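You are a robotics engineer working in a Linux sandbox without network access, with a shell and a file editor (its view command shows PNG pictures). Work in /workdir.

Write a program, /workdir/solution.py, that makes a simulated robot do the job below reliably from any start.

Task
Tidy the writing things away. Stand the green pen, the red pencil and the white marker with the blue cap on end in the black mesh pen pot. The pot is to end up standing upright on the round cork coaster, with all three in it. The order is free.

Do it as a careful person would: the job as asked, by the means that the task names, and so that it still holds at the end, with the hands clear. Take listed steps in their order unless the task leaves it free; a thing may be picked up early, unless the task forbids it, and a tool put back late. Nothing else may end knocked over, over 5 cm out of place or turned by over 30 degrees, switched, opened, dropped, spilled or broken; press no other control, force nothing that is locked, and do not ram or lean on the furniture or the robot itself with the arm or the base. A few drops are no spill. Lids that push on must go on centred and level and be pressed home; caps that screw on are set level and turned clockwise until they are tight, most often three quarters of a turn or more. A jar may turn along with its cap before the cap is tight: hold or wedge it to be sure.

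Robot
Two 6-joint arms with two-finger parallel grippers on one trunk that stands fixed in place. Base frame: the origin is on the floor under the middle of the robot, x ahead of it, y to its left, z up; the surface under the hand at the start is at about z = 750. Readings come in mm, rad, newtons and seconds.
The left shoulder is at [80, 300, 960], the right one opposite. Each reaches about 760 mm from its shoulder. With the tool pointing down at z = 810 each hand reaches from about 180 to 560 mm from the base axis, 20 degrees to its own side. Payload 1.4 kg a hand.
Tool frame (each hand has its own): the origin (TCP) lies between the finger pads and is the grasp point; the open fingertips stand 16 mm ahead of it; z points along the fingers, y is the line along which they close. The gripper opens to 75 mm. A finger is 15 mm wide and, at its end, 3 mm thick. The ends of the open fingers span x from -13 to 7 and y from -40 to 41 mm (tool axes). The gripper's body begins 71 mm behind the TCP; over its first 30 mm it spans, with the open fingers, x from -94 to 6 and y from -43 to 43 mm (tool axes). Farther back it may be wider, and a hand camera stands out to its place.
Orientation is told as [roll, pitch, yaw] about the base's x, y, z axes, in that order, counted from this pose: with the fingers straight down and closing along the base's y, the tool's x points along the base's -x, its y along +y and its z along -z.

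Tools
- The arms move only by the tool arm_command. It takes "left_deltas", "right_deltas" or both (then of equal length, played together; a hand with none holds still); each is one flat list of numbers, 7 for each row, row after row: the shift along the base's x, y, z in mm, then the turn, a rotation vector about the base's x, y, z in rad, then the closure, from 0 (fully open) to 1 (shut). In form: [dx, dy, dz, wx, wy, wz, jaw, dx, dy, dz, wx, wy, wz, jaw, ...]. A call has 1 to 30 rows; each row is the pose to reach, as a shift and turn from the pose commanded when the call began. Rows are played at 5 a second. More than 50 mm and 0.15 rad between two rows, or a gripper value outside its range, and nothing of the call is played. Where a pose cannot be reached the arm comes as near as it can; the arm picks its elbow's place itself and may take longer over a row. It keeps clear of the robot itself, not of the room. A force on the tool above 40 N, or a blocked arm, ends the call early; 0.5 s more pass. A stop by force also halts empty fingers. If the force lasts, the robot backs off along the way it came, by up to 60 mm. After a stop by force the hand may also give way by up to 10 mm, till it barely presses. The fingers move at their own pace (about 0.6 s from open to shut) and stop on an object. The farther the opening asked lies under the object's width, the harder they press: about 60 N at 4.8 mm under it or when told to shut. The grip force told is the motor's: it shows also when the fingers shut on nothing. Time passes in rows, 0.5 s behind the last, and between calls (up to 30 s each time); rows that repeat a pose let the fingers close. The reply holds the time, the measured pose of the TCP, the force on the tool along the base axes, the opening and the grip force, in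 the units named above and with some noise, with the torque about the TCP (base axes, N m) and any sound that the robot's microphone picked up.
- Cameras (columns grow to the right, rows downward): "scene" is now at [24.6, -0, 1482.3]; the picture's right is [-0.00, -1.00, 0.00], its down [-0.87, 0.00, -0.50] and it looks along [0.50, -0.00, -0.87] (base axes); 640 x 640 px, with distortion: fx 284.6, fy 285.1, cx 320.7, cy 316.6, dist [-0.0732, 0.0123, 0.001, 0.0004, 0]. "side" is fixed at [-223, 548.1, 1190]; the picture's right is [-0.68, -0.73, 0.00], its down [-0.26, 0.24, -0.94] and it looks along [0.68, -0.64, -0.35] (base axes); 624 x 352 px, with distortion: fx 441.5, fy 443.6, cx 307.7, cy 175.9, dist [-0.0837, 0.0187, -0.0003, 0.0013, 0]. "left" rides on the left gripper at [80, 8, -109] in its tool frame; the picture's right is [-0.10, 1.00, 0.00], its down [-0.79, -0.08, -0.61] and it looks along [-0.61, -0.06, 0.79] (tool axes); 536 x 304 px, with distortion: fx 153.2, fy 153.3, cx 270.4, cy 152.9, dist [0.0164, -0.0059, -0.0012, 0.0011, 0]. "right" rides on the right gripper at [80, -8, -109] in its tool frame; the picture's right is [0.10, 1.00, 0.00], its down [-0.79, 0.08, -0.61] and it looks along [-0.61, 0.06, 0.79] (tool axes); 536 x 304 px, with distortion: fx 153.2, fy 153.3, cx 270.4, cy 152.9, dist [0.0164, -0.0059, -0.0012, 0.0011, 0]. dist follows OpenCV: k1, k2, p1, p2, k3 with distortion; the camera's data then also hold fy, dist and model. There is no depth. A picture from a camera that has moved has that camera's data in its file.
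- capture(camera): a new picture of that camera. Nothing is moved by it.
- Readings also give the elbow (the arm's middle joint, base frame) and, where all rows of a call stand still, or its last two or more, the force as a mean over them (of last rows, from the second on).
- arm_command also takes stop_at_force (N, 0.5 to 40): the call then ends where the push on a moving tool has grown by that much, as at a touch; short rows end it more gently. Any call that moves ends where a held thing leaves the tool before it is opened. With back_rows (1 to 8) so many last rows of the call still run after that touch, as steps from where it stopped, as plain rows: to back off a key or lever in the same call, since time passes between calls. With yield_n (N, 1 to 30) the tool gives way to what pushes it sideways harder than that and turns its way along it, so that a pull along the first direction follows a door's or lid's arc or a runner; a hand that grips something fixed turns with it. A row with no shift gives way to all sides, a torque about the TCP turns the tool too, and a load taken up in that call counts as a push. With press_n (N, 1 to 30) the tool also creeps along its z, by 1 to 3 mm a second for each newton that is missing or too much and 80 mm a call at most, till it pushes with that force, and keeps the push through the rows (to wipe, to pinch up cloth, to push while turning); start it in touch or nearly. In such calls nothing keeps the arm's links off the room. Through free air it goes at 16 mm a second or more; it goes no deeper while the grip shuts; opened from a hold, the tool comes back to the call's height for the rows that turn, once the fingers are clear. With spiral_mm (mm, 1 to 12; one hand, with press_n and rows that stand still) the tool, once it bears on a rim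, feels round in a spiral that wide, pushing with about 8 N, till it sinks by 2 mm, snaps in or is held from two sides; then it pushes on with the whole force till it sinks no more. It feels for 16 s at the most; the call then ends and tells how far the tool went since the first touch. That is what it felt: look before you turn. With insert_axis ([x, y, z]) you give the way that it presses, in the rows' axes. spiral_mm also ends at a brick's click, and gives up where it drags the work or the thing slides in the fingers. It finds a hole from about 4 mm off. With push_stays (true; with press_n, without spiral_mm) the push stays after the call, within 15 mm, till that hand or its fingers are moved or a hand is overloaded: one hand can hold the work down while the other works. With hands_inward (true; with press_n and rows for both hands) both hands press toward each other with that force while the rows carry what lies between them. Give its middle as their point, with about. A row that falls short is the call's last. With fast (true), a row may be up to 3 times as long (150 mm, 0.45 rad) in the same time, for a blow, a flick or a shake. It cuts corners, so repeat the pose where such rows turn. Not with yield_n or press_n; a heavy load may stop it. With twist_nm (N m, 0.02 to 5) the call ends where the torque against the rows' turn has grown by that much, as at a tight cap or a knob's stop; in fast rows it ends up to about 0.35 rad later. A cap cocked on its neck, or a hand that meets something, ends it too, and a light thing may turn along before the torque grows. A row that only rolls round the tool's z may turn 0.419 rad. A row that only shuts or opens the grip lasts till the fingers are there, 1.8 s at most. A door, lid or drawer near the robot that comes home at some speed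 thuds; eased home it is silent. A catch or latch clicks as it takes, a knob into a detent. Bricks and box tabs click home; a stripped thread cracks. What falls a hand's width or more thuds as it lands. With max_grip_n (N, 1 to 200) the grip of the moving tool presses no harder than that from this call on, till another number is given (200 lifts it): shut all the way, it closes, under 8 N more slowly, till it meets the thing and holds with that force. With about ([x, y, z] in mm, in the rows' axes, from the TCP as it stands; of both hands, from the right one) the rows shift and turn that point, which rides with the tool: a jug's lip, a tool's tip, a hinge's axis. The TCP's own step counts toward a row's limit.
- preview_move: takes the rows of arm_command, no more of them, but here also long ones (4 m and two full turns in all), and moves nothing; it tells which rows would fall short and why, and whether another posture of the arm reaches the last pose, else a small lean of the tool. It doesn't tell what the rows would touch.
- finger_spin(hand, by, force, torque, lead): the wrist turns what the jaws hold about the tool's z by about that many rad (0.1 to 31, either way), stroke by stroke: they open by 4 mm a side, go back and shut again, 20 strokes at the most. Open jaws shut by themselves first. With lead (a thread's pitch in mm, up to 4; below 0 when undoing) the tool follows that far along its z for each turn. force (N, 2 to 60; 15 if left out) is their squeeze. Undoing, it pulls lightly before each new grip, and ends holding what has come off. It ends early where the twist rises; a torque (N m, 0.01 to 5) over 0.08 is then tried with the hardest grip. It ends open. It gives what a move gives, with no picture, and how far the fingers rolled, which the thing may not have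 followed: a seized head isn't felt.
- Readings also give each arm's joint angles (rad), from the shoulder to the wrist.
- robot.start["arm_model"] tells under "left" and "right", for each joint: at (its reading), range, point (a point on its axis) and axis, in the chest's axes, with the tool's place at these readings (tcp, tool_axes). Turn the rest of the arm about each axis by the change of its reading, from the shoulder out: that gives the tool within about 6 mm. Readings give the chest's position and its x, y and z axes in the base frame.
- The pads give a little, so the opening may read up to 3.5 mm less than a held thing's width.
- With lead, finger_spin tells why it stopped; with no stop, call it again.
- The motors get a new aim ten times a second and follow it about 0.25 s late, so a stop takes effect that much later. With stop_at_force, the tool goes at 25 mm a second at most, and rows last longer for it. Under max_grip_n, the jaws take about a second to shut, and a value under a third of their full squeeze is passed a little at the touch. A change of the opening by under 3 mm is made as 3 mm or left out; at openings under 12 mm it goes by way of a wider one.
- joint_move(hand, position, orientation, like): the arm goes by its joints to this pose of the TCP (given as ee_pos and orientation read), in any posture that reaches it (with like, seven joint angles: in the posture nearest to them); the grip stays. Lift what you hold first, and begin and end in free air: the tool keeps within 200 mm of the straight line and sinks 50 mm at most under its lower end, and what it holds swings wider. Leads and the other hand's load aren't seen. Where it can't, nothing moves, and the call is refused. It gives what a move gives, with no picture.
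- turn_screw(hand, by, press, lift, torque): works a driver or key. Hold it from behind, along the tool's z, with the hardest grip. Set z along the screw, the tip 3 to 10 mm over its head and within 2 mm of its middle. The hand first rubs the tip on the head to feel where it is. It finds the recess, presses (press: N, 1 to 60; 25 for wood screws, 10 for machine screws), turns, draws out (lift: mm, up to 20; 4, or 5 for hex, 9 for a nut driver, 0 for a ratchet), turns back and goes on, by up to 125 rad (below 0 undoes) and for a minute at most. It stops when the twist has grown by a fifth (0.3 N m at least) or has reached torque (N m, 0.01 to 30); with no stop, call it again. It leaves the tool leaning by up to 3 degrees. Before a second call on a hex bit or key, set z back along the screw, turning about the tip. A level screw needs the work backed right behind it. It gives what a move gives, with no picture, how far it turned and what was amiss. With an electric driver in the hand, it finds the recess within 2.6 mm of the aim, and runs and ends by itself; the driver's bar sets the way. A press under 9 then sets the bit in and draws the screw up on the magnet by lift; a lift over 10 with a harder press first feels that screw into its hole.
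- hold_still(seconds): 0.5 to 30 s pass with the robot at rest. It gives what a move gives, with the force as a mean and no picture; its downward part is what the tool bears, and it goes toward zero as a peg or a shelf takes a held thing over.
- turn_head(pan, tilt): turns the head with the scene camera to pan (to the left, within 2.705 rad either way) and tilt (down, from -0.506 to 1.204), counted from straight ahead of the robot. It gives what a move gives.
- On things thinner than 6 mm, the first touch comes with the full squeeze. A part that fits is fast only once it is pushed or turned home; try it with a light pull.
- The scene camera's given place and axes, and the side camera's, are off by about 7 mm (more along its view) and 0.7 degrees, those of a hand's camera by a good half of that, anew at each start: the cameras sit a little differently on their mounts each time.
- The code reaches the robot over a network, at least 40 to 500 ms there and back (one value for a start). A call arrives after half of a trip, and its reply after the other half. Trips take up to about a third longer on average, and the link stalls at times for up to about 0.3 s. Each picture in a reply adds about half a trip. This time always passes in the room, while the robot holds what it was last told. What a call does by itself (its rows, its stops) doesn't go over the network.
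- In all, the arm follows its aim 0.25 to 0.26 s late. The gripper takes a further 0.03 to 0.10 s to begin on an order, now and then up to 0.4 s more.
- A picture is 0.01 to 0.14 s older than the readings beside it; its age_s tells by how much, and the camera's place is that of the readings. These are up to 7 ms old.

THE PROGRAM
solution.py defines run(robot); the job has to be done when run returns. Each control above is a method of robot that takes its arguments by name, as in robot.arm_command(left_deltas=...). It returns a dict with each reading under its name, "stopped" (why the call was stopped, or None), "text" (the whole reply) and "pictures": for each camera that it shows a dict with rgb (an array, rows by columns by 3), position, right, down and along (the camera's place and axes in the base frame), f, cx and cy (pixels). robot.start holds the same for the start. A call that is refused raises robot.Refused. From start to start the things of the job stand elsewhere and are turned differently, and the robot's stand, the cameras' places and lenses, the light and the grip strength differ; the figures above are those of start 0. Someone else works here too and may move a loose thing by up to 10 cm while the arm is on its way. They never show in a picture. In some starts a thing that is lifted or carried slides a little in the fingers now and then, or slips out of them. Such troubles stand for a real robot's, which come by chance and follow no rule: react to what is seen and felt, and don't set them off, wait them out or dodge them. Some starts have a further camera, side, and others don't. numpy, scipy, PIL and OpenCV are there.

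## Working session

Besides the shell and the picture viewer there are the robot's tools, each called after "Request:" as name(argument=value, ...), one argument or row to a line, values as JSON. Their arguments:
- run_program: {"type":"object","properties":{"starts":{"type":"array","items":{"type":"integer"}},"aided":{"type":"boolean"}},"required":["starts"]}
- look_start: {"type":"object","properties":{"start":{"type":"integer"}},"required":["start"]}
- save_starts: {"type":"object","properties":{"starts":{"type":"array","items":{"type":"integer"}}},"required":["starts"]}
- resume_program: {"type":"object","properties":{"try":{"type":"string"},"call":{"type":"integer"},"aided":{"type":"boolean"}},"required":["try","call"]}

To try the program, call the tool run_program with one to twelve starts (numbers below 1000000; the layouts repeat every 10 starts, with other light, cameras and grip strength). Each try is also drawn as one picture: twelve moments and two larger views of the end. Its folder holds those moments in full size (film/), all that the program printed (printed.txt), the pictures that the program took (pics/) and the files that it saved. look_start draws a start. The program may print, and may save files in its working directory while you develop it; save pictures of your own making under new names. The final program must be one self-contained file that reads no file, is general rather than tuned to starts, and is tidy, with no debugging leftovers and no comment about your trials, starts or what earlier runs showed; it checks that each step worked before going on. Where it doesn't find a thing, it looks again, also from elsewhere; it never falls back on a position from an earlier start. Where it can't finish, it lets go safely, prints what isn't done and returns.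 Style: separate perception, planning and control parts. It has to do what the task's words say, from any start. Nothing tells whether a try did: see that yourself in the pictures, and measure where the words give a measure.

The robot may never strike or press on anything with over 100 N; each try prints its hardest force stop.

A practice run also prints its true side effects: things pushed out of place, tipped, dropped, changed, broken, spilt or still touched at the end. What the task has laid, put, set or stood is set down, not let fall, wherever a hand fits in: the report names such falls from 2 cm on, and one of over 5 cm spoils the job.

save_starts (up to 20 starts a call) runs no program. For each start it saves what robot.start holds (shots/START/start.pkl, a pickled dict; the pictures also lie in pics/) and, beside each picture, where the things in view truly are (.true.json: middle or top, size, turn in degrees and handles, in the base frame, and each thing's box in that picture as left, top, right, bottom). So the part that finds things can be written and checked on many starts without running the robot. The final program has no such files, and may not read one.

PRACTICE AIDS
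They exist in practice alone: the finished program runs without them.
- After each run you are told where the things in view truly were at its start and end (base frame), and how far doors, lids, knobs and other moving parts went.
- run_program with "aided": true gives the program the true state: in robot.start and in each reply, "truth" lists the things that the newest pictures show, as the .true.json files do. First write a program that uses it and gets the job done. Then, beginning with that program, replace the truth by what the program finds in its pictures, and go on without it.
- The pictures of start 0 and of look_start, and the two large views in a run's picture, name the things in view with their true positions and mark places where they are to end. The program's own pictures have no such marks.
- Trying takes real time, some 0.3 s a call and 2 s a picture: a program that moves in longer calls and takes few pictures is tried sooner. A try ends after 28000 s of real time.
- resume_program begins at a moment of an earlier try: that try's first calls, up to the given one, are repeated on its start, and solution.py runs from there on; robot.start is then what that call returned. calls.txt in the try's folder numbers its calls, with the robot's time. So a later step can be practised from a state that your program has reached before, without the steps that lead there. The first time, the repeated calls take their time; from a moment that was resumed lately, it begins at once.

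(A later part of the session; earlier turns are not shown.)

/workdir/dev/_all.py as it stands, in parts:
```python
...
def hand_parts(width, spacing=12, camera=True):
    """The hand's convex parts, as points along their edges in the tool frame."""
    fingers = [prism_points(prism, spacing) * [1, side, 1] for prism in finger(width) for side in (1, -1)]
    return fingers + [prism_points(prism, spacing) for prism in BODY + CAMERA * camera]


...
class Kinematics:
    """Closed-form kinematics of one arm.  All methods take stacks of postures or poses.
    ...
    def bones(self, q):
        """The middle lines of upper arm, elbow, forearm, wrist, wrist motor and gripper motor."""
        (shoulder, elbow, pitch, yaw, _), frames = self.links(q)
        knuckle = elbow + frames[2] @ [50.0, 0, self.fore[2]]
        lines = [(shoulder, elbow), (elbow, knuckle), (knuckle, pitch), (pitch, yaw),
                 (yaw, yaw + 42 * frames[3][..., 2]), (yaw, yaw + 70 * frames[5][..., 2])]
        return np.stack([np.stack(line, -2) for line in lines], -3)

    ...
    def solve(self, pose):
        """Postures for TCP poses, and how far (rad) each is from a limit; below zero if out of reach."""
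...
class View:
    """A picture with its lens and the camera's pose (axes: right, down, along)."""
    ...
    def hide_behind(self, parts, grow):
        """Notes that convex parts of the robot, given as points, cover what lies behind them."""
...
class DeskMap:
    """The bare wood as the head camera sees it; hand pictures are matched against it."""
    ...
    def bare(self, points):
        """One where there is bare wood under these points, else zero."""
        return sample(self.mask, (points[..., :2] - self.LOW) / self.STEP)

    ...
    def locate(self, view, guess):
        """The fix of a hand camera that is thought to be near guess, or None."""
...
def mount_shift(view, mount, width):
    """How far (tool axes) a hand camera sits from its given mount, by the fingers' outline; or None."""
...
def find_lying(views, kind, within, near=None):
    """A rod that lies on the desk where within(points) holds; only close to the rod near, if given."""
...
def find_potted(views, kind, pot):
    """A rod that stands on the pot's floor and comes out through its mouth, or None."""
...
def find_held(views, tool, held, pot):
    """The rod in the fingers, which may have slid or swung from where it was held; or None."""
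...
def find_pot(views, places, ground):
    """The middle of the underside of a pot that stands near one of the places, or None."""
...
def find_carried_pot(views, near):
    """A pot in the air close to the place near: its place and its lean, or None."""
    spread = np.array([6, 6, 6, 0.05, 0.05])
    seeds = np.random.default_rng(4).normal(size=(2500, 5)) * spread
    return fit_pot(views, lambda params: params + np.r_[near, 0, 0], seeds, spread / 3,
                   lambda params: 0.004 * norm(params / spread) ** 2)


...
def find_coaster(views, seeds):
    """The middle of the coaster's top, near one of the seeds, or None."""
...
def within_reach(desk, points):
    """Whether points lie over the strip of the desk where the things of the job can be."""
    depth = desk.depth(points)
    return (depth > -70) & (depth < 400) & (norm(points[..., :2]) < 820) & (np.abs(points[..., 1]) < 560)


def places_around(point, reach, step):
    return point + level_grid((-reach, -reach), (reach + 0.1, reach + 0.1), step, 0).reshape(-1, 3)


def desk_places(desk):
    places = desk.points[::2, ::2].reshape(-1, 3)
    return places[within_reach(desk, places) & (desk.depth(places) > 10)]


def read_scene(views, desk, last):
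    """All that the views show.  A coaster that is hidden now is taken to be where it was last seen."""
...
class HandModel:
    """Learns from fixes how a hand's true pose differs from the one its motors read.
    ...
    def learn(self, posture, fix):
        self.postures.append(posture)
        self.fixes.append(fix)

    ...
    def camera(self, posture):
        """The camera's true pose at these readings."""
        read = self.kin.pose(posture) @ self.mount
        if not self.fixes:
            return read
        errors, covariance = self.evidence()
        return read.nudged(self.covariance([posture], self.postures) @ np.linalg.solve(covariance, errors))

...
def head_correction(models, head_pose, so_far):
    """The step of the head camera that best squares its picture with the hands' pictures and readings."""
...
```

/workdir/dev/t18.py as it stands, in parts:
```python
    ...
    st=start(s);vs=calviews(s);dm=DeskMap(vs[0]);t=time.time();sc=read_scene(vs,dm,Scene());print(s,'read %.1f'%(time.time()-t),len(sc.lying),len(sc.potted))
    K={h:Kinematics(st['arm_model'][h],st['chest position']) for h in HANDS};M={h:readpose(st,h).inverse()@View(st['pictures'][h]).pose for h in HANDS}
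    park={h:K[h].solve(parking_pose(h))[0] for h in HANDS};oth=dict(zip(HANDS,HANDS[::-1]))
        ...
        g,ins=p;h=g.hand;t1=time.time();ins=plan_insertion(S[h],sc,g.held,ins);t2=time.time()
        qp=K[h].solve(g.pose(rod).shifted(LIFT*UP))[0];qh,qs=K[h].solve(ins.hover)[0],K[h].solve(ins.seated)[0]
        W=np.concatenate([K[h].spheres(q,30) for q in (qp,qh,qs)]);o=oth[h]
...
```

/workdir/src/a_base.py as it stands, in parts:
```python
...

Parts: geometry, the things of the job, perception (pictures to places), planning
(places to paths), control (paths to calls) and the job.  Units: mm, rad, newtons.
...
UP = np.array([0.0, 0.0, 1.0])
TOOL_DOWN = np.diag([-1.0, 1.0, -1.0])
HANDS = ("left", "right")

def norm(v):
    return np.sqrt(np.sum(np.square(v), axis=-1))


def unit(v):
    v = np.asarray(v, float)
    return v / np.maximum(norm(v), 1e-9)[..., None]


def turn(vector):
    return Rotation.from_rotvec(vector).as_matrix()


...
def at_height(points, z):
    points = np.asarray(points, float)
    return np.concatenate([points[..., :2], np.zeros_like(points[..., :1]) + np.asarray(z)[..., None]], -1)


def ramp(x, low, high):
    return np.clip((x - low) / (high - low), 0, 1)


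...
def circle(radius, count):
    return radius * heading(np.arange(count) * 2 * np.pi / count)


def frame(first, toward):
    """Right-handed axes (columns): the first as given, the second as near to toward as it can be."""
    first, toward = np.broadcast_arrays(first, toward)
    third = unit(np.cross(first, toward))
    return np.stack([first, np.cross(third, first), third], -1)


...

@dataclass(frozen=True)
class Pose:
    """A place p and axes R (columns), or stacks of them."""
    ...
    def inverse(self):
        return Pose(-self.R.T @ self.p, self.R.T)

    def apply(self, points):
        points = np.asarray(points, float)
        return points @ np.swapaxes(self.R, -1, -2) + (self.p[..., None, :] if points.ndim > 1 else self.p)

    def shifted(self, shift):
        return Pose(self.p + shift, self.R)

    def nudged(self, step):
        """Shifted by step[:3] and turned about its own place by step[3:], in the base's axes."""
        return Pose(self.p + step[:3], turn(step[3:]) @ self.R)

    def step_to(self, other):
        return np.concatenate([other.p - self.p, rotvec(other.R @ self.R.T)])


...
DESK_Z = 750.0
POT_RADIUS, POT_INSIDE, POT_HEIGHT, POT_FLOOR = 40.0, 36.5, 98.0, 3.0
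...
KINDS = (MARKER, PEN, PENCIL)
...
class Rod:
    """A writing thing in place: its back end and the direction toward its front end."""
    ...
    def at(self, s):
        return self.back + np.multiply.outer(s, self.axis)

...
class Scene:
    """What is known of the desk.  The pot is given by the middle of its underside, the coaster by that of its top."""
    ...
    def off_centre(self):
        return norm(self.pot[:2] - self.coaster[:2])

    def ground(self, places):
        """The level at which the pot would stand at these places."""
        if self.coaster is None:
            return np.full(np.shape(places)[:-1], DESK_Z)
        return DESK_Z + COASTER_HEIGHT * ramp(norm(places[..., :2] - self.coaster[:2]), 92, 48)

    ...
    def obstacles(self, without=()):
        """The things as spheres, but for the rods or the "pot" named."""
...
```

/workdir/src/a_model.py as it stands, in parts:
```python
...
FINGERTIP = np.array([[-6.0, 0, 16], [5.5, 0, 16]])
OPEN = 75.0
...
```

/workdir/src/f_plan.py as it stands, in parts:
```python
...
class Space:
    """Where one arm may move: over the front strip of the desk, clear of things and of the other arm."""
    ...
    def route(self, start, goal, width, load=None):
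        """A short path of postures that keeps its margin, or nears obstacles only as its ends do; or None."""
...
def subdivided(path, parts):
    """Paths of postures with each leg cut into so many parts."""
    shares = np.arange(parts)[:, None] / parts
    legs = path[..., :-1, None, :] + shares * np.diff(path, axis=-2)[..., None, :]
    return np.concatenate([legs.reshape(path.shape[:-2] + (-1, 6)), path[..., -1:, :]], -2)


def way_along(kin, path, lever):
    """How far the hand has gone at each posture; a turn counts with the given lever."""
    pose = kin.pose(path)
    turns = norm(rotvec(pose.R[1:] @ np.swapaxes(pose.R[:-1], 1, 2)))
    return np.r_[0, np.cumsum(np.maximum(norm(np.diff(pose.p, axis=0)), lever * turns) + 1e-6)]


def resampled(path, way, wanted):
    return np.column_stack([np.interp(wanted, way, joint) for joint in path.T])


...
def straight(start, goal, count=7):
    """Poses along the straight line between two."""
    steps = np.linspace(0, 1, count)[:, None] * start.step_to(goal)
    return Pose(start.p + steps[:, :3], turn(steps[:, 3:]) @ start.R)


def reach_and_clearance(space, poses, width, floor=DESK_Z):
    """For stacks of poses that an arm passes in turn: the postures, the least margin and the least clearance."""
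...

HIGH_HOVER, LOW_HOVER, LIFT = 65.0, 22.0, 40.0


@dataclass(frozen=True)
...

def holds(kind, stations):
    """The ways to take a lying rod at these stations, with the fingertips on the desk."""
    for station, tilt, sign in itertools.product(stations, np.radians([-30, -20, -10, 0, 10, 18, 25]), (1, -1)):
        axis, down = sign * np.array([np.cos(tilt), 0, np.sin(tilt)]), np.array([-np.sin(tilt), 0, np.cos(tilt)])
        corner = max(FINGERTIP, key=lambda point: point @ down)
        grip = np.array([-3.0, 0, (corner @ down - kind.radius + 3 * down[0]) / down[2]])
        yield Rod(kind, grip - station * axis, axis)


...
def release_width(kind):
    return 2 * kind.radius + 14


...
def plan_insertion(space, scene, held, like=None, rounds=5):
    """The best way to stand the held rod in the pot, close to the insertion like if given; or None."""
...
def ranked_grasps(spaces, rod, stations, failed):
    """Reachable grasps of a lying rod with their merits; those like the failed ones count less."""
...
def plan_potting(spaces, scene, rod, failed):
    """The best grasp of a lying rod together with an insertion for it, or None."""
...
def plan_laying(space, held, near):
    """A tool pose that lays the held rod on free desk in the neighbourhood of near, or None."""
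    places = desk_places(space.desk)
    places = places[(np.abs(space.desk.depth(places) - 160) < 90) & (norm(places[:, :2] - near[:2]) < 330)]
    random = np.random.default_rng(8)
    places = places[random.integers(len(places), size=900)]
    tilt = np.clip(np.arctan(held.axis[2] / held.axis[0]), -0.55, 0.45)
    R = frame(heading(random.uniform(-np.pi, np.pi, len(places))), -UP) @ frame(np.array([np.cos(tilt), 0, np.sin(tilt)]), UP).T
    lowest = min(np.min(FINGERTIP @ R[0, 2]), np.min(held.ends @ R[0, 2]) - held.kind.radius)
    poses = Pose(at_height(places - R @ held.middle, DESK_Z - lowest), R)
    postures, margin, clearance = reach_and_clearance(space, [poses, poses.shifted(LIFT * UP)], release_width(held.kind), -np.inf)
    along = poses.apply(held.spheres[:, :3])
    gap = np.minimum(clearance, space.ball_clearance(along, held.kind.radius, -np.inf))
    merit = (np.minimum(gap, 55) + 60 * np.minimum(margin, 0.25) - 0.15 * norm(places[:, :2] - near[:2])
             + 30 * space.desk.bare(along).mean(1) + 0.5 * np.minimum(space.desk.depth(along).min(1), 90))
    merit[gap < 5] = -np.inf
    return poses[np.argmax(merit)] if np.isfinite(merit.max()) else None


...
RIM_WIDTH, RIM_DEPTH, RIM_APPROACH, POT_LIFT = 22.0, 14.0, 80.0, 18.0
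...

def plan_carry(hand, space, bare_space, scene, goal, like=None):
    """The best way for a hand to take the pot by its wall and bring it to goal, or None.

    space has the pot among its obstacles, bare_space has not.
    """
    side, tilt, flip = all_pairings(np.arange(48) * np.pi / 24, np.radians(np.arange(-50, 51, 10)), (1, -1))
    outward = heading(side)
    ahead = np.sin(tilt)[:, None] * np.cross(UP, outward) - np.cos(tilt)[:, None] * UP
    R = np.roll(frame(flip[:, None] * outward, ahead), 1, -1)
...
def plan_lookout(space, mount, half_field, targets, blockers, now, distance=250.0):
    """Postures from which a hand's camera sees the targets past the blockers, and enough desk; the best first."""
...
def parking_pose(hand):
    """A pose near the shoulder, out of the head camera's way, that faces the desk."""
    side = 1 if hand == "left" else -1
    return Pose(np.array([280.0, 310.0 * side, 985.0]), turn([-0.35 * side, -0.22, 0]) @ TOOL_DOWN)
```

```bash
cd /workdir; python3 - <<'E'
s=open('src/f_plan.py').read()
s=s.replace('''HIGH_HOVER, LOW_HOVER, LIFT = 65.0, 22.0, 40.0

''','''HOVER = 55.0

''')
a=s.index("def holds(");b=s.index("@dataclass(frozen=True)\nclass Insertion")
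s=s[:a]+'''def hovering(kin, pose, height=HOVER):
    """The pose lifted; near the end of the arm's reach also drawn in a little."""
    inward = at_height(kin.base - pose.p, 0)
    return pose.shifted(height * (UP + 0.6 * ramp(norm(inward), 400, 500)[..., None] * unit(inward)))


def skimming(pose, kind):
    """The pose lifted until the fingertips just clear the rod."""
    return pose.shifted((2 * kind.radius + 4) * UP)


def between_pads(points):
    """Whether points of the tool frame lie between the ends of the fingers."""
    x, z = points[..., 0], points[..., 2]
    return (z < 16) & (z > -25) & (x < 6) & (x > -6 - 0.89 * (16 - z))


def holds(kind, stations):
    """The ways to take a lying rod at these stations, with the fingertips on the desk."""
    for station, tilt, sign in itertools.product(stations, np.radians([-30, -20, -10, 0, 10, 18, 25]), (1, -1)):
        axis, down = sign * np.array([np.cos(tilt), 0, np.sin(tilt)]), np.array([-np.sin(tilt), 0, np.cos(tilt)])
        line = (np.max(FINGERTIP @ down) - kind.radius) * down + np.arange(-50, 50, 0.5)[:, None] * axis
        pinched = line[between_pads(line)]
        if len(pinched) >= 22:
            grip = np.percentile(pinched[np.argsort(pinched[:, 0])], 50, axis=0)
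            grip = pinched[np.argmin(np.abs(pinched[:, 0] - max(grip[0], -6)))]
            yield Rod(kind, grip - station * axis, axis)


def pick_merit(space, grasp, rod):
    """How good a grasp is to reach and to hold; None if it cannot be reached."""
    pose = grasp.pose(rod)
    poses = [pose, skimming(pose, rod.kind), hovering(space.kin, pose)]
    _, (margin,), (clearance,) = reach_and_clearance(space, [pose[None] for pose in poses], grasp.width, -np.inf)
    if clearance < 3:
        return None
    tips = pose.apply([[0, side * (grasp.width / 2 + 1), 16] for side in (-1, 1)])
    pinched = np.sum(between_pads(grasp.held.at(np.arange(rod.kind.length))))
    return (0.6 * min(clearance, 15) + 25 * min(margin, 0.25) + 5 * space.desk.bare(tips).mean()
            + 0.4 * grasp.width + 0.5 * min(pinched, 19))


'''+s[b:]
s=s.replace('''            grip = np.percentile(pinched[np.argsort(pinched[:, 0])], 50, axis=0)
            grip = pinched[np.argmin(np.abs(pinched[:, 0] - max(grip[0], -6)))]
''','''            grip = pinched[np.argmin(np.abs(pinched[:, 0] - max(pinched[:, 0].mean(), -6)))]
''')
s=s.replace("[poses, poses.shifted(LIFT * UP)]","[poses, hovering(space.kin, poses)]")
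open('src/f_plan.py','w').write(s)
E
cat > src/g_control.py <<'E'


# ======================================================================
# Control: the arms and the cameras
# ======================================================================

class Setback(Exception):
    """A step did not work out; the job looks at the desk again and plans anew."""


@dataclass(frozen=True)
class Pace:
    """The most that a row may shift and turn."""
    shift: float
    angle: float


BRISK, LADEN, GENTLE = Pace(38, 0.11), Pace(28, 0.1), Pace(13, 0.05)


class Arm:
    """Moves one hand to true poses, making up for the joints' friction and for the error of their readings."""

    FRICTION_LAG = np.array([4, 9, 6.5, 6.5, 5.5, 5]) / 1000
    MOST_ROWS, ROW_SHIFT, ROW_TURN = 26, 48.0, 0.145

    def __init__(self, robot, hand):
        start = robot.start
        self.robot, self.hand = robot, hand
        self.kin = Kinematics(start["arm_model"][hand], start["chest position"])
        read = Pose(np.array(start[f"{hand}_ee_pos"], float),
                    Rotation.from_euler("xyz", start[f"{hand}_orientation"]).as_matrix() @ TOOL_DOWN)
        view = View(start["pictures"][hand])
        self.model = HandModel(self.kin, read.inverse() @ view.pose)
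        self.half_field = 0.88 * view.size / 2 / view.focal
        self.readings = self.kin.posture(start[f"{hand}_joint angles"])
        self.width = float(start[f"{hand}_gripper_width"])
        self.slack = np.zeros(6)
        self.opening = OPEN
        self.held = None

    @property
    def pose(self):
        return self.model.tool(self.readings)

    @property
    def posture(self):
        return self.kin.solve(self.pose)[0]

    @property
    def spheres(self):
        return self.kin.spheres(self.posture, self.width)

    @property
    def load(self):
        return None if self.held is None else self.held.spheres

    def note(self, readings, commanded=0.0):
        """Takes in new readings.  A joint that has moved trails its command by its friction."""
        moved = readings - self.readings
        stuck = np.clip(self.slack + commanded - moved, -self.FRICTION_LAG, self.FRICTION_LAG)
        turned = (np.abs(moved) > self.FRICTION_LAG) & (np.asarray(commanded) * moved >= 0)
        self.slack, self.readings = np.where(turned, np.sign(moved) * self.FRICTION_LAG, stuck), readings

    def play(self, commands, **options):
        """Sends commanded postures as rows, with the present opening."""
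        begun, poses = self.readings + self.slack, self.kin.pose(commands)
        origin, jaw = self.kin.pose(begun), 1 - self.opening / OPEN
        rows = [value for k in range(len(commands)) for value in (*origin.step_to(poses[k]), jaw)]
        try:
            reply = self.robot.arm_command(**{f"{self.hand}_deltas": [float(value) for value in rows]}, **options)
        except self.robot.Refused as refusal:
            raise Setback(f"the {self.hand} arm's move was refused: {refusal}") from refusal
        self.width = float(reply[f"{self.hand}_gripper_width"])
        readings = self.kin.posture(reply[f"{self.hand}_joint angles"])
        if reply["stopped"]:
            self.readings, self.slack = readings, np.zeros(6)
            raise Setback(f"the {self.hand} arm was stopped: {reply['stopped']}")
        if len(commands) > 1 and np.any(commands[-1] != begun):
            expected = self.last_slack(np.vstack([begun, commands]))
            self.slack = np.where(np.isnan(expected), self.slack + commands[-1] - begun - (readings - self.readings), expected)
            self.slack, self.readings = np.clip(self.slack, -self.FRICTION_LAG, self.FRICTION_LAG), readings
        else:
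            self.note(readings)

    def stay(self, rows, **options):
        self.play(np.tile(self.readings + self.slack, (rows, 1)), **options)
E
cat > src/g_control.py <<'E'


# ======================================================================
# Control: the arms and the cameras
# ======================================================================

class Setback(Exception):
    """A step did not work out; the job looks at the desk again and plans anew."""


@dataclass(frozen=True)
class Pace:
    """The most that a row may shift and turn."""
    shift: float
    angle: float


BRISK, LADEN, GENTLE = Pace(38, 0.11), Pace(28, 0.1), Pace(13, 0.05)


class Arm:
    """Moves one hand to true poses, making up for the joints' friction and for the error of their readings.

    The lead is how far each joint's command lies beyond its reading.
    """

    FRICTION_LEAD = np.array([4, 9, 6.5, 6.5, 5.5, 5]) / 1000
    MOST_ROWS, ROW_SHIFT, ROW_TURN = 27, 48.0, 0.145

    def __init__(self, robot, hand):
        start = robot.start
        self.robot, self.hand = robot, hand
        self.kin = Kinematics(start["arm_model"][hand], start["chest position"])
        read = Pose(np.array(start[f"{hand}_ee_pos"], float),
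                    Rotation.from_euler("xyz", start[f"{hand}_orientation"]).as_matrix() @ TOOL_DOWN)
        view = View(start["pictures"][hand])
        self.model = HandModel(self.kin, read.inverse() @ view.pose)
        self.half_field = 0.88 * view.size / 2 / view.focal
        self.readings, self.lead = self.kin.posture(start[f"{hand}_joint angles"]), np.zeros(6)
        self.width, self.opening = float(start[f"{hand}_gripper_width"]), OPEN
        self.held = None

    @property
    def pose(self):
        return self.model.tool(self.readings)

    @property
    def posture(self):
        return self.kin.solve(self.pose)[0]

    @property
    def spheres(self):
        return self.kin.spheres(self.posture, self.width)

    @property
    def load(self):
        return None if self.held is None else self.held.spheres

    def play(self, commands, **options):
        """Sends commanded postures as rows, with the present opening, and takes in the readings."""
        origin, poses = self.kin.pose(self.readings + self.lead), self.kin.pose(commands)
        rows = [float(value) for k in range(len(commands)) for value in (*origin.step_to(poses[k]), 1 - self.opening / OPEN)]
        try:
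            reply = self.robot.arm_command(**{f"{self.hand}_deltas": rows}, **options)
        except self.robot.Refused as refusal:
            raise Setback(f"the {self.hand} arm's move was refused: {refusal}") from refusal
        self.width = float(reply[f"{self.hand}_gripper_width"])
        self.readings = self.kin.posture(reply[f"{self.hand}_joint angles"])
        self.lead = np.clip(commands[-1] - self.readings, -self.FRICTION_LEAD, self.FRICTION_LEAD)
        if reply["stopped"]:
            self.lead = np.zeros(6)
            raise Setback(f"the {self.hand} arm was stopped: {reply['stopped']}")

    def stay(self, rows, **options):
        self.play(np.tile(self.readings + self.lead, (rows, 1)), **options)

    def readings_at(self, posture):
        """What the motors will read when the arm truly has this posture."""
        readings = posture
        for _ in range(3):
            readings = readings + np.clip(posture - self.kin.solve(self.model.tool(readings))[0], -0.15, 0.15)
        return readings

    def commands_for(self, path, way, count):
        """Commands for so many rows along a path of wanted readings, with an easy start and end."""
        time = np.linspace(0, 1, count + 1)
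        wanted = resampled(path, way, way[-1] * (time - 0.1 * np.sin(2 * np.pi * time)))
        lead, commands = self.lead, [self.readings + self.lead]
        for before, after in zip(wanted, wanted[1:]):
            lead = np.clip(lead + 12 * (after - before), -self.FRICTION_LEAD, self.FRICTION_LEAD)
            commands.append(after + lead)
        return np.array(commands)

    def follow(self, path, pace):
        """Goes along true postures that begin where the arm is."""
        path = subdivided(path, 8)
        way = way_along(self.kin, path, pace.shift / pace.angle)
        share = (way / way[-1])[:, None]
        path = path + (1 - share) * (self.readings - path[0]) + share * (self.readings_at(path[-1]) - path[-1])
        for count in itertools.count(int(1.45 * way[-1] / pace.shift) + 2):
            commands = self.commands_for(path, way, count)
            if np.diff(way_along(self.kin, commands, self.ROW_SHIFT / self.ROW_TURN)).max() < self.ROW_SHIFT:
                break
        for rows in np.array_split(commands[1:], -(-count // self.MOST_ROWS)):
            self.play(rows)

    def slide(self, goal, pace=GENTLE, tolerance=None):
        """Goes straight to a true pose, and again while it misses by more than the tolerance."""
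        for _ in range(1 if tolerance is None else 3):
            postures, margin = self.kin.solve(straight(self.pose, goal))
            if margin[1:].min() < min(margin[0], 0) - 0.07:
                raise Setback(f"the {self.hand} arm cannot go straight on from here")
            self.follow(postures, pace)
            if tolerance is not None and self.miss(goal) < tolerance:
                break

    def miss(self, goal):
        return norm(self.pose.step_to(goal) * np.repeat([1, 70], 3))

    def touch_down(self, direction=-UP):
        """Creeps on until the fingers, or what they hold, bear lightly on something."""
        self.stay(7, press_n=2, insert_axis=[float(value) for value in direction])

    def grip(self, force):
        self.opening = 0.0
        self.stay(7, max_grip_n=force)

    def open(self, width):
        self.opening, self.held = width, None
        self.stay(4)


class Eyes:
    """Takes pictures and gives them as views whose poses hold in the desk map's frame."""

    def __init__(self, robot, arms):
        self.robot, self.arms = robot, arms
        self.head_step = np.zeros(6)
        self.desk = None

    def picture(self, camera):
        return View(self.robot.capture(camera=camera)["pictures"][camera])

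    def hide_robot(self, view, own=None):
        for arm in self.arms.values():
            tool, width = arm.pose, round(arm.width)
            if arm is own:
                view.hide_behind([tool.apply(part) for part in hand_parts(width, camera=False)], 2)
            else:
                links = [np.linspace(*bone, 4)[:, None] + 36 * OCTAHEDRON for bone in arm.kin.bones(arm.posture)]
                view.hide_behind([tool.apply(part) for part in hand_parts(width)] + [link.reshape(-1, 3) for link in links], 4)

    def head(self):
        view = self.picture("scene")
        view.pose = view.pose.nudged(self.head_step)
        self.hide_robot(view)
        return view

    def hand(self, arm):
        """The view of a hand's camera, or None if the desk's grain does not tell where it is."""
        view, model = self.picture(arm.hand), arm.model
        readings = arm.kin.solve(view.pose @ model.given_mount.inverse())[0]
        arm.readings, arm.lead = readings, arm.lead + arm.readings - readings
        if arm.opening > 25 and len(model.mount_shifts) < 7:
            shift = mount_shift(view, model.given_mount, arm.width)
            model.mount_shifts += [] if shift is None else [shift]
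        view.pose = model.camera(readings)
        self.hide_robot(view, arm)
        fix = self.desk.locate(view, view.pose)
        if fix is None:
            return None
        model.learn(readings, fix)
        view.pose = fix.pose
        return view

    def look(self, *arms):
        """The views of these hands that can be placed, and the head's."""
        return [view for view in map(self.hand, arms) if view] + [self.head()]

    def survey(self):
        """Views of all three cameras, after which the head's pose is refined and the desk mapped anew."""
        head = self.head()
        self.desk = DeskMap(head)
        views = {arm: self.hand(arm) for arm in self.arms.values()}
        step = head_correction([arm.model for arm in views], head.pose, self.head_step)
        self.head_step, head.pose = self.head_step + step, head.pose.nudged(step)
        self.desk = DeskMap(head)
        for arm, view in views.items():
            if view:
                view.pose = arm.model.fixes[-1].pose
        return [view for view in views.values() if view] + [head]
E
sed -i 's/^HANDS = ("left", "right")/OCTAHEDRON = np.concatenate([np.eye(3), -np.eye(3)])\nHANDS = ("left", "right")/' src/a_base.py
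cat > src/h_job.py <<'E'


# ======================================================================
# The job
# ======================================================================

class Job:
    """Surveys the desk, does the next thing that is wanting, and surveys again."""

    MOST_STEPS = 18
    ROD_GRIP_N, POT_GRIP_N = 30, 30
    CENTRED, ON_COASTER = 5.0, 9.0

    def __init__(self, robot):
        self.robot = robot
        self.arms = {hand: Arm(robot, hand) for hand in HANDS}
        self.eyes = Eyes(robot, self.arms)
        self.scene = Scene()
        self.failed = []
        self.carries = 0

    # ---- moving about

    def other(self, arm):
        return next(other for other in self.arms.values() if other is not arm)

    def space(self, arm, without=(), keep_off=None):
        """The free space of an arm, with the other where it is and, if given, where it is to go."""
        other = self.other(arm).spheres
        other = other if keep_off is None else np.concatenate([other, keep_off])
        return Space(arm.kin, self.eyes.desk, self.scene.obstacles(without), other)

    def travel(self, arm, posture, width=None):
        """Takes a free route to the posture; empty fingers go to the given opening on the way."""
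        width = arm.width if width is None else width
        path = self.space(arm).route(arm.posture, posture, max(width, arm.width), arm.load)
        if path is None:
            raise Setback(f"no free route for the {arm.hand} arm")
        if arm.held is None:
            arm.opening = width
        arm.follow(path, BRISK if arm.held is None else LADEN)

    def park(self, arm):
        pose = parking_pose(arm.hand)
        if arm.miss(pose) > 25:
            self.travel(arm, arm.kin.solve(pose)[0])
        if arm.opening < OPEN:
            arm.open(OPEN)

    def watch(self, arm, targets, worker_postures=(), distance=250.0):
        """Brings a hand's camera to where it sees the targets and is clear of the other arm's postures."""
        worker = self.other(arm)
        covers = [worker.kin.spheres(q, 30) for q in worker_postures] or [worker.spheres]
        space = self.space(arm, keep_off=np.concatenate(covers))
        for posture in plan_lookout(space, arm.model.mount, arm.half_field, targets, covers[-1], arm.posture, distance)[:3]:
            if self.space(arm).route(arm.posture, posture, OPEN) is not None:
                self.travel(arm, posture, OPEN)
                return True
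        return False

    # ---- looking

    def survey(self):
        """Reads the whole desk with the arms out of the way; looks from elsewhere for what is missing."""
        for arm in self.arms.values():
            self.park(arm)
        views = self.eyes.survey()
        self.scene = read_scene(views, self.eyes.desk, self.scene)
        for arm, targets in self.search_places():
            if not self.missing():
                break
            if self.watch(arm, targets):
                views += self.eyes.look(arm)[:-1]
                self.scene = read_scene(views, self.eyes.desk, self.scene)
                self.park(arm)

    def search_places(self):
        desk = self.eyes.desk
        if self.scene.pot is not None:
            for arm in self.arms.values():
                yield arm, pot_outline(self.scene.pot)
        middle = desk_places(desk).mean(0)
        for sideways in (130, -130, 330, -330):
            place = middle + sideways * np.cross(UP, desk.inward)
            yield self.arms["left" if place[1] > 0 else "right"], places_around(place, 70, 70)

    def missing(self):
        scene = self.scene
        found = {"pot": scene.pot is not None, "coaster": scene.coaster is not None}
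        found.update({kind.name: kind in scene.lying or kind in scene.potted for kind in KINDS})
        return [name for name in found if not found[name]]

    def wanting(self):
        """What is not done, in words."""
        wanting = [f"the {name} was not found" for name in self.missing()]
        wanting += [f"the {kind.name} is not in the pot" for kind in self.scene.lying]
        if self.scene.pot is not None and self.scene.coaster is not None:
            if self.scene.off_centre() > (self.CENTRED if self.carries < 3 else self.ON_COASTER):
                wanting.append("the pot is not on the middle of the coaster")
        return wanting

    def follow_pot(self, views):
        """Finds the pot and what stands in it again; tells how far it is from where it was."""
        scene, before = self.scene, self.scene.pot
        pot = find_pot(views, places_around(before, 150, 4), scene.ground)
        if pot is None:
            raise Setback("the pot is not to be seen")
        scene.pot = pot
        for kind, rod in scene.potted.items():
            found = find_potted(views, kind, pot)
            scene.potted[kind] = found.rod if found else replace(rod, back=rod.back + pot - before)
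        return norm(pot - before)

    def follow_rod(self, views, kind, tolerance):
        """Finds a lying rod again, which has to be about where it was."""
        before = self.scene.lying[kind]
        found = find_lying(views, kind, lambda points: within_reach(self.eyes.desk, points), before)
        if found is None:
            raise Setback(f"the {kind.name} is not to be seen")
        self.scene.lying[kind] = found.rod
        if norm(found.rod.ends - before.ends).max() > tolerance:
            raise Setback(f"the {kind.name} is not where it was")
        return found.rod

    # ---- rods

    def pick(self, arm, grasp):
        kind = grasp.held.kind
        self.failed.append(grasp)
        above = hovering(arm.kin, grasp.pose(self.scene.lying[kind]))
        self.travel(arm, arm.kin.solve(above)[0], grasp.width)
        views = self.eyes.look(arm)
        rod = self.follow_rod(views, kind, 25)
        if pick_merit(self.space(arm, [kind]), grasp, rod) is None:
            raise Setback(f"the fingers do not fit round the {kind.name}")
        try:
            arm.slide(skimming(grasp.pose(rod), kind))
            view = self.eyes.hand(arm)
            if view:
                rod = self.follow_rod([view], kind, 12)
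            arm.slide(grasp.pose(rod).shifted(4 * UP), tolerance=3.0)
            arm.touch_down()
            arm.grip(self.ROD_GRIP_N)
            arm.held = rod.moved(arm.pose.inverse())
            arm.held = replace(grasp.held, back=grasp.held.back + (arm.held.back - grasp.held.back) @ grasp.held.axis * grasp.held.axis)
            self.check_grip(arm)
        except Setback:
            arm.open(grasp.width)
            arm.slide(hovering(arm.kin, arm.pose))
            raise
        del self.scene.lying[kind]
        arm.slide(hovering(arm.kin, arm.pose, 40))
        self.check_grip(arm)

    @staticmethod
    def grips_rod(arm):
        return arm.held is not None and -4.5 < arm.width - 2 * arm.held.kind.radius < 4

    def check_grip(self, arm):
        if not self.grips_rod(arm):
            raise Setback(f"the {arm.held.kind.name} is not in the fingers")

    def measure_held(self, arm, views):
        found = find_held(views, arm.pose, arm.held, self.scene.pot)
        if found is None:
            raise Setback(f"the {arm.held.kind.name} is not to be seen in the fingers")
        arm.held = found.rod.moved(arm.pose.inverse())

    def watch_insertion(self, arm, held, insertion, also=()):
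        postures = [arm.kin.solve(pose)[0] for pose in (*also, insertion.away, insertion.seated, insertion.hover)]
        targets = np.concatenate([pot_outline(self.scene.pot), held.moved(insertion.hover).spheres[::2, :3]])
        self.watch(self.other(arm), targets, postures)

    def insert(self, arm, insertion):
        """Stands the held rod in the pot, with the other hand's camera looking on."""
        kind, onlooker = arm.held.kind, self.other(arm)
        for _ in range(6):
            self.travel(arm, arm.kin.solve(insertion.hover)[0])
            self.check_grip(arm)
            views = self.eyes.look(onlooker)
            pot_moved = self.follow_pot(views) > 30
            self.measure_held(arm, views)
            if pot_moved:
                self.park(onlooker)
            insertion = plan_insertion(self.space(arm), self.scene, arm.held, insertion)
            if insertion is None:
                raise Setback(f"the {kind.name} cannot go into the pot as it is held")
            if pot_moved:
                self.watch_insertion(arm, arm.held, insertion)
            elif arm.miss(insertion.hover) < 22 and self.lower(arm, insertion):
                arm.open(release_width(kind))
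                self.scene.potted[kind] = self.seated_rod
                arm.slide(arm.pose.shifted(insertion.away.p - insertion.seated.p))
                return
        raise Setback(f"the {kind.name} could not be brought over the pot")

    def lower(self, arm, insertion):
        """Lowers the rod until it stands on the pot's floor; if it does not, draws it out again."""
        up = unit(insertion.hover.p - insertion.seated.p)
        arm.slide(insertion.hover, tolerance=3.5)
        arm.slide(insertion.seated.shifted(9 * up))
        self.check_grip(arm)
        views = self.eyes.look(self.other(arm))
        self.follow_pot(views)
        self.measure_held(arm, views)
        self.seated_rod = arm.held.moved(arm.pose)
        foot = min(self.seated_rod.ends - self.scene.pot, key=lambda end: end[2])
        if norm(foot[:2]) < POT_INSIDE + 3 and foot[2] < 30:
            arm.touch_down(-up)
            return True
        arm.slide(insertion.hover)
        return False

    def lay(self, arm, near):
        """Lays the held rod on a free part of the desk."""
        self.park(self.other(arm))
        held = arm.held
        pose = plan_laying(self.space(arm), held, near)
        if pose is None:
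            raise Setback(f"no free place to lay the {held.kind.name}")
        self.travel(arm, arm.kin.solve(hovering(arm.kin, pose, 40))[0])
        self.eyes.hand(arm)
        arm.slide(pose.shifted(6 * UP))
        arm.touch_down()
        arm.open(release_width(held.kind))
        arm.slide(hovering(arm.kin, arm.pose))

    def pot_rod(self, grasp, insertion):
        arm = self.arms[grasp.hand]
        at_rod = grasp.pose(self.scene.lying[grasp.held.kind])
        self.watch_insertion(arm, grasp.held, insertion, (at_rod, hovering(arm.kin, at_rod)))
        self.pick(arm, grasp)
        self.insert(arm, insertion)

    def shift_rod(self, grasp):
        arm = self.arms[grasp.hand]
        self.pick(arm, grasp)
        self.lay(arm, self.scene.pot)

    # ---- the pot

    def plan_carrying(self, goal, hands=HANDS, like=None):
        arms = [self.arms[hand] for hand in hands]
        plans = [plan_carry(arm.hand, self.space(arm), self.space(arm, ["pot"]), self.scene, goal, like) for arm in arms]
        return max(filter(None, plans), key=lambda plan: plan.merit, default=None)

    def take_pot(self, arm, carry):
        """Brings the fingers down on either side of the pot's wall and shuts them."""
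        for _ in range(4):
            above = backed(carry.pose(self.scene.pot), RIM_APPROACH)
            self.travel(arm, arm.kin.solve(above)[0], RIM_WIDTH)
            if self.follow_pot(self.eyes.look(arm, self.other(arm))) > 30:
                raise Setback("the pot is not where it was")
            carry = self.plan_carrying(carry.goal, [arm.hand], carry)
            if carry is None:
                raise Setback("no free place on the pot's rim")
            if arm.miss(backed(carry.pose(self.scene.pot), RIM_APPROACH)) < 22:
                break
        else:
            raise Setback("the hand could not be brought over the pot's rim")
        try:
            arm.slide(backed(carry.pose(self.scene.pot), 42))
            if self.follow_pot(self.eyes.look(arm, self.other(arm))) > 8:
                raise Setback("the pot is not where it was")
            arm.slide(backed(carry.pose(self.scene.pot), 40), tolerance=2.5)
            arm.slide(carry.pose(self.scene.pot), tolerance=3.0)
            arm.grip(self.POT_GRIP_N)
            if arm.width > 7:
                raise Setback("the fingers have more than the pot's wall between them")
        except Setback:
            self.leave_pot(arm)
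            raise
        return carry

    def leave_pot(self, arm):
        arm.open(RIM_WIDTH - 6)
        arm.slide(backed(arm.pose, RIM_APPROACH))

    def carry_pot(self, carry, onto_coaster):
        """Carries the pot low over the desk and sets it down at the carry's goal."""
        arm, scene = self.arms[carry.hand], self.scene
        poses = [backed(carry.pose(place, share), back) for place, share in ((scene.pot, 0), (carry.goal, 1))
                 for back in (RIM_APPROACH, 0)]
        targets = np.concatenate([pot_outline(carry.goal), pot_outline(scene.pot)[::2]])
        self.watch(self.other(arm), targets, [arm.kin.solve(pose)[0] for pose in poses], 290.0)
        carry = self.take_pot(arm, carry)
        self.carries += onto_coaster
        start, goal = scene.pot, carry.goal
        underside = arm.pose.inverse().apply(start)
        try:
            arm.slide(arm.pose.shifted(POT_LIFT * UP))
            for _ in range(8):
                views = self.eyes.look(arm, self.other(arm))
                found = find_carried_pot(views, arm.pose.apply(underside))
                if found is None or found[2] < scene.ground(found) + 2:
                    raise Setback("the pot does not hang in the fingers")
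                pot, underside = found[:3], arm.pose.inverse().apply(found[:3])
                if onto_coaster:
                    seen = find_coaster(views, places_around(goal, 130 if norm(pot - goal) > 60 else 10, 3))
                    goal = scene.coaster = goal if seen is None else seen
                to_go = norm((goal - pot)[:2])
                if to_go < 2.5:
                    break
                level = DESK_Z + POT_LIFT + POT_RADIUS * norm(found[3:])
                aim = at_height(goal + unit(pot - goal) * (105 if to_go > 140 else 0), level)
                share = float(np.clip(1 - norm((goal - aim)[:2]) / max(norm((goal - start)[:2]), 1), 0, 1))
                R = carry.pose(aim, share).R
                arm.slide(Pose(aim - R @ underside, R), tolerance=2.0 if to_go < 20 else None)
        finally:
            if arm.opening == 0:
                pot = arm.pose.apply(underside)
                self.set_down(arm, pot[2] - scene.ground(pot))
                self.move_pot_to(at_height(pot, scene.ground(pot)))

    def set_down(self, arm, height):
        arm.slide(arm.pose.shifted(-max(height - 5, 0) * UP))
        arm.touch_down()
        self.leave_pot(arm)

    def move_pot_to(self, place):
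        scene = self.scene
        scene.potted = {kind: replace(rod, back=rod.back + place - scene.pot) for kind, rod in scene.potted.items()}
        scene.pot = place

    # ---- the whole

    def next_step(self):
        """Does the first thing that can be done; False if there is none."""
        scene = self.scene
        if scene.pot is None:
            return False
        spaces = {kind: {hand: self.space(arm, [kind]) for hand, arm in self.arms.items()} for kind in scene.lying}
        for kind, rod in scene.lying.items():
            plan = plan_potting(spaces[kind], scene, rod, self.failed)
            if plan:
                self.pot_rod(*plan)
                return True
        for kind, rod in scene.lying.items():
            grasps = ranked_grasps(spaces[kind], rod, np.linspace(*kind.grips, 5), self.failed)
            if grasps:
                self.shift_rod(grasps[0][1])
                return True
        if scene.coaster is None or scene.off_centre() < self.CENTRED:
            return False
        carry = self.plan_carrying(scene.coaster)
        if carry:
            self.carry_pot(carry, True)
        return carry is not None

    def free_hands(self):
        """Lays down what a hand still holds, and gets the hands off the desk."""
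        for arm in self.arms.values():
            if self.grips_rod(arm):
                self.lay(arm, self.scene.pot)
            elif arm.held is not None:
                arm.open(release_width(arm.held.kind))

    def tidy(self):
        self.robot.turn_head(pan=0.0, tilt=1.05)
        self.eyes.survey()
        for _ in range(self.MOST_STEPS):
            try:
                self.free_hands()
                self.survey()
                if not self.wanting() or not self.next_step():
                    break
            except Setback as setback:
                print(f"Trying again: {setback}")
        return self.wanting()


def run(robot):
    wanting = Job(robot).tidy()
    print("Not done: " + "; ".join(wanting) if wanting else "Done: all three stand in the pot, and the pot on the coaster.")
E
python3 - <<'E'
s=open('/workdir/src/f_plan.py').read()
s=s.replace('''def plan_carry(''','''def backed(pose, distance):
    """The pose drawn back along the fingers."""
    return pose.shifted(-distance * pose.R[..., 2])


def pot_outline(pot):
    return np.concatenate([pot + circle(POT_RADIUS, 6) + level * UP for level in (0, POT_HEIGHT)])


def plan_carry(''')
open('/workdir/src/f_plan.py','w').write(s)
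E
cat > dev/rec.py <<'E'
import pickle, time, traceback
_run = run
class Recorder:
    def __init__(s, robot):
        s.robot, s.start, s.Refused, s.log, s.clock = robot, robot.start, robot.Refused, [("start", {}, robot.start)], 0
    def __getattr__(s, name):
        def call(**k):
            try:
                r = getattr(s.robot, name)(**k)
            except s.Refused as e:
                s.log.append((name, k, str(e))); raise
            s.log.append((name, k, dict(r))); s.clock = r.get("clock", s.clock)
            return r
        return call
def trace(cls, names):
    for n in names:
        def wrap(f, n=n):
            def g(self, *a, **k):
                print(f"[{len(REC.log)} t={REC.clock:.0f}] {n}", *[getattr(x, "hand", "") + " " + getattr(getattr(getattr(x, "held", None), "kind", None), "name", "") for x in a[:1]])
                return f(self, *a, **k)
            return g
        setattr(cls, n, wrap(getattr(cls, n)))
trace(Job, ["pot_rod", "shift_rod", "carry_pot", "lay"])
def run(robot):
    global REC
    REC = Recorder(robot)
    try:
        _run(REC)
    except Exception:
        traceback.print_exc(limit=-4, file=__import__("sys").stdout)
    finally:
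        print("calls", len(REC.log), "clock", REC.clock)
        pickle.dump(REC.log, open("log.pkl", "wb"))
E
cd dev; sed -i 's/g.pose(rod).shifted(LIFT\*UP)/hovering(K[h],g.pose(rod),40)/' t18.py; python3 t18.py 3 4 0
```

```text
3 read 3.5 3 0
  park [(0.0, 0.16, True), (56.0, 0.16, True)]
   marker left st 115 ax [-1. -0. -0.] 42.0 ins [-0.1   0.17  0.04 -1.06 -2.14] m 29.0 q [-0.95  0.6   0.7  -1.03  0.83 -0.2 ] look 60 [ 365. -238.  978.] True t 0.2 0.1 0.1 0.1
   pen left st 117 ax [-0.91 -0.   -0.42] 34.0 ins [-0.34  0.19 -0.17 -4.89 16.49] m 24.0 q [-0.81  0.36  0.55 -0.22  0.39 -0.26] look 79 [ 461. -225. 1003.] True t 0.2 0.1 0.1 0.2
   pencil right st 137 ax [-0.98 -0.    0.17] 32.0 ins [  1.36   0.35   0.18 -18.34  -3.67] m 21.4 q [ 0.46  0.47  0.8  -1.01  0.87 -0.27] look 72 [ 252.  176. 1004.] True t 0.2 0.1 0.1 0.2
   carry left (array([-31., -23.,  84.]), array([ 0.3 , -0.4 , -0.87]), -0.0, 32.2) t 0.1
   carry right (array([-38.,  -5.,  84.]), array([-0.08,  0.64, -0.77]), -0.4, 26.5) t 0.2
4 read 3.6 3 0
  park [(56.0, 0.16, True), (56.0, 0.16, True)]
   marker left st 114 ax [-0.94 -0.    0.34] 42.0 ins [-1.57  0.38  0.01  3.22  0.67] m 15.4 q [-0.5   0.78  0.62 -1.34 -1.08  0.05] look 123 [ 386. -261.  988.] True t 0.1 0.0 0.1 0.2
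   pen left st 17 ax [-0.87 -0.    0.5 ] 34.0 ins [-1.93  0.12 -0.04 20.63  2.68] m 23.3 q [-0.41  0.84 -0.11  0.78 -0.92 -1.64] look 191 [ 390. -245.  991.] True t 0.2 0.1 0.1 0.1
   pencil right st 141 ax [-0.95 -0.   -0.31] 32.0 ins [  1.56   0.26   0.2  -19.12  -4.29] m 27.3 q [ 0.49  0.24  0.58  0.08  0.81 -0.8 ] look 104 [399. 201. 969.] True t 0.4 0.1 0.1 0.2
   carry left None t 0.1
   carry right (array([-36.,  15.,  84.]), array([ 0.19,  0.46, -0.87]), -0.0, 22.2) t 0.1
0 read 3.7 3 0
  park [(56.0, 0.16, True), (56.0, 0.16, True)]
   marker left st 124 ax [ 0.87  0.   -0.5 ] 42.0 ins [ 0.82  0.1   0.06 -4.7  -3.15] m 25.7 q [-0.68  0.94 -0.28  0.81  0.94  1.69] look 1 [ 434. -145. 1006.] True t 0.2 0.1 0.1 0.2
   pen left st 21 ax [0.91 0.   0.42] 34.0 ins [  0.54   0.11   0.2   14.9  -14.99] m 25.0 q [-0.57  0.69 -0.03  0.27  0.87 -0.83] look 9 [ 333.  -96. 1034.] True t 0.5 0.1 0.1 0.3
   pencil right st 34 ax [0.95 0.   0.31] 32.0 ins [  0.78   0.11   0.04 -17.69  12.52] m 25.7 q [ 0.75  0.79 -0.08 -0.3   0.02 -0.02] look 73 [379. 322. 984.] True t 0.6 0.1 0.1 0.2
   carry left (array([-33., -19.,  84.]), array([ 0.32, -0.56, -0.77]), -0.0, 26.5) t 0.1
   carry right (array([ 10., -37.,  84.]), array([ 0.62,  0.17, -0.77]), -0.0, 16.5) t 0.1
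```

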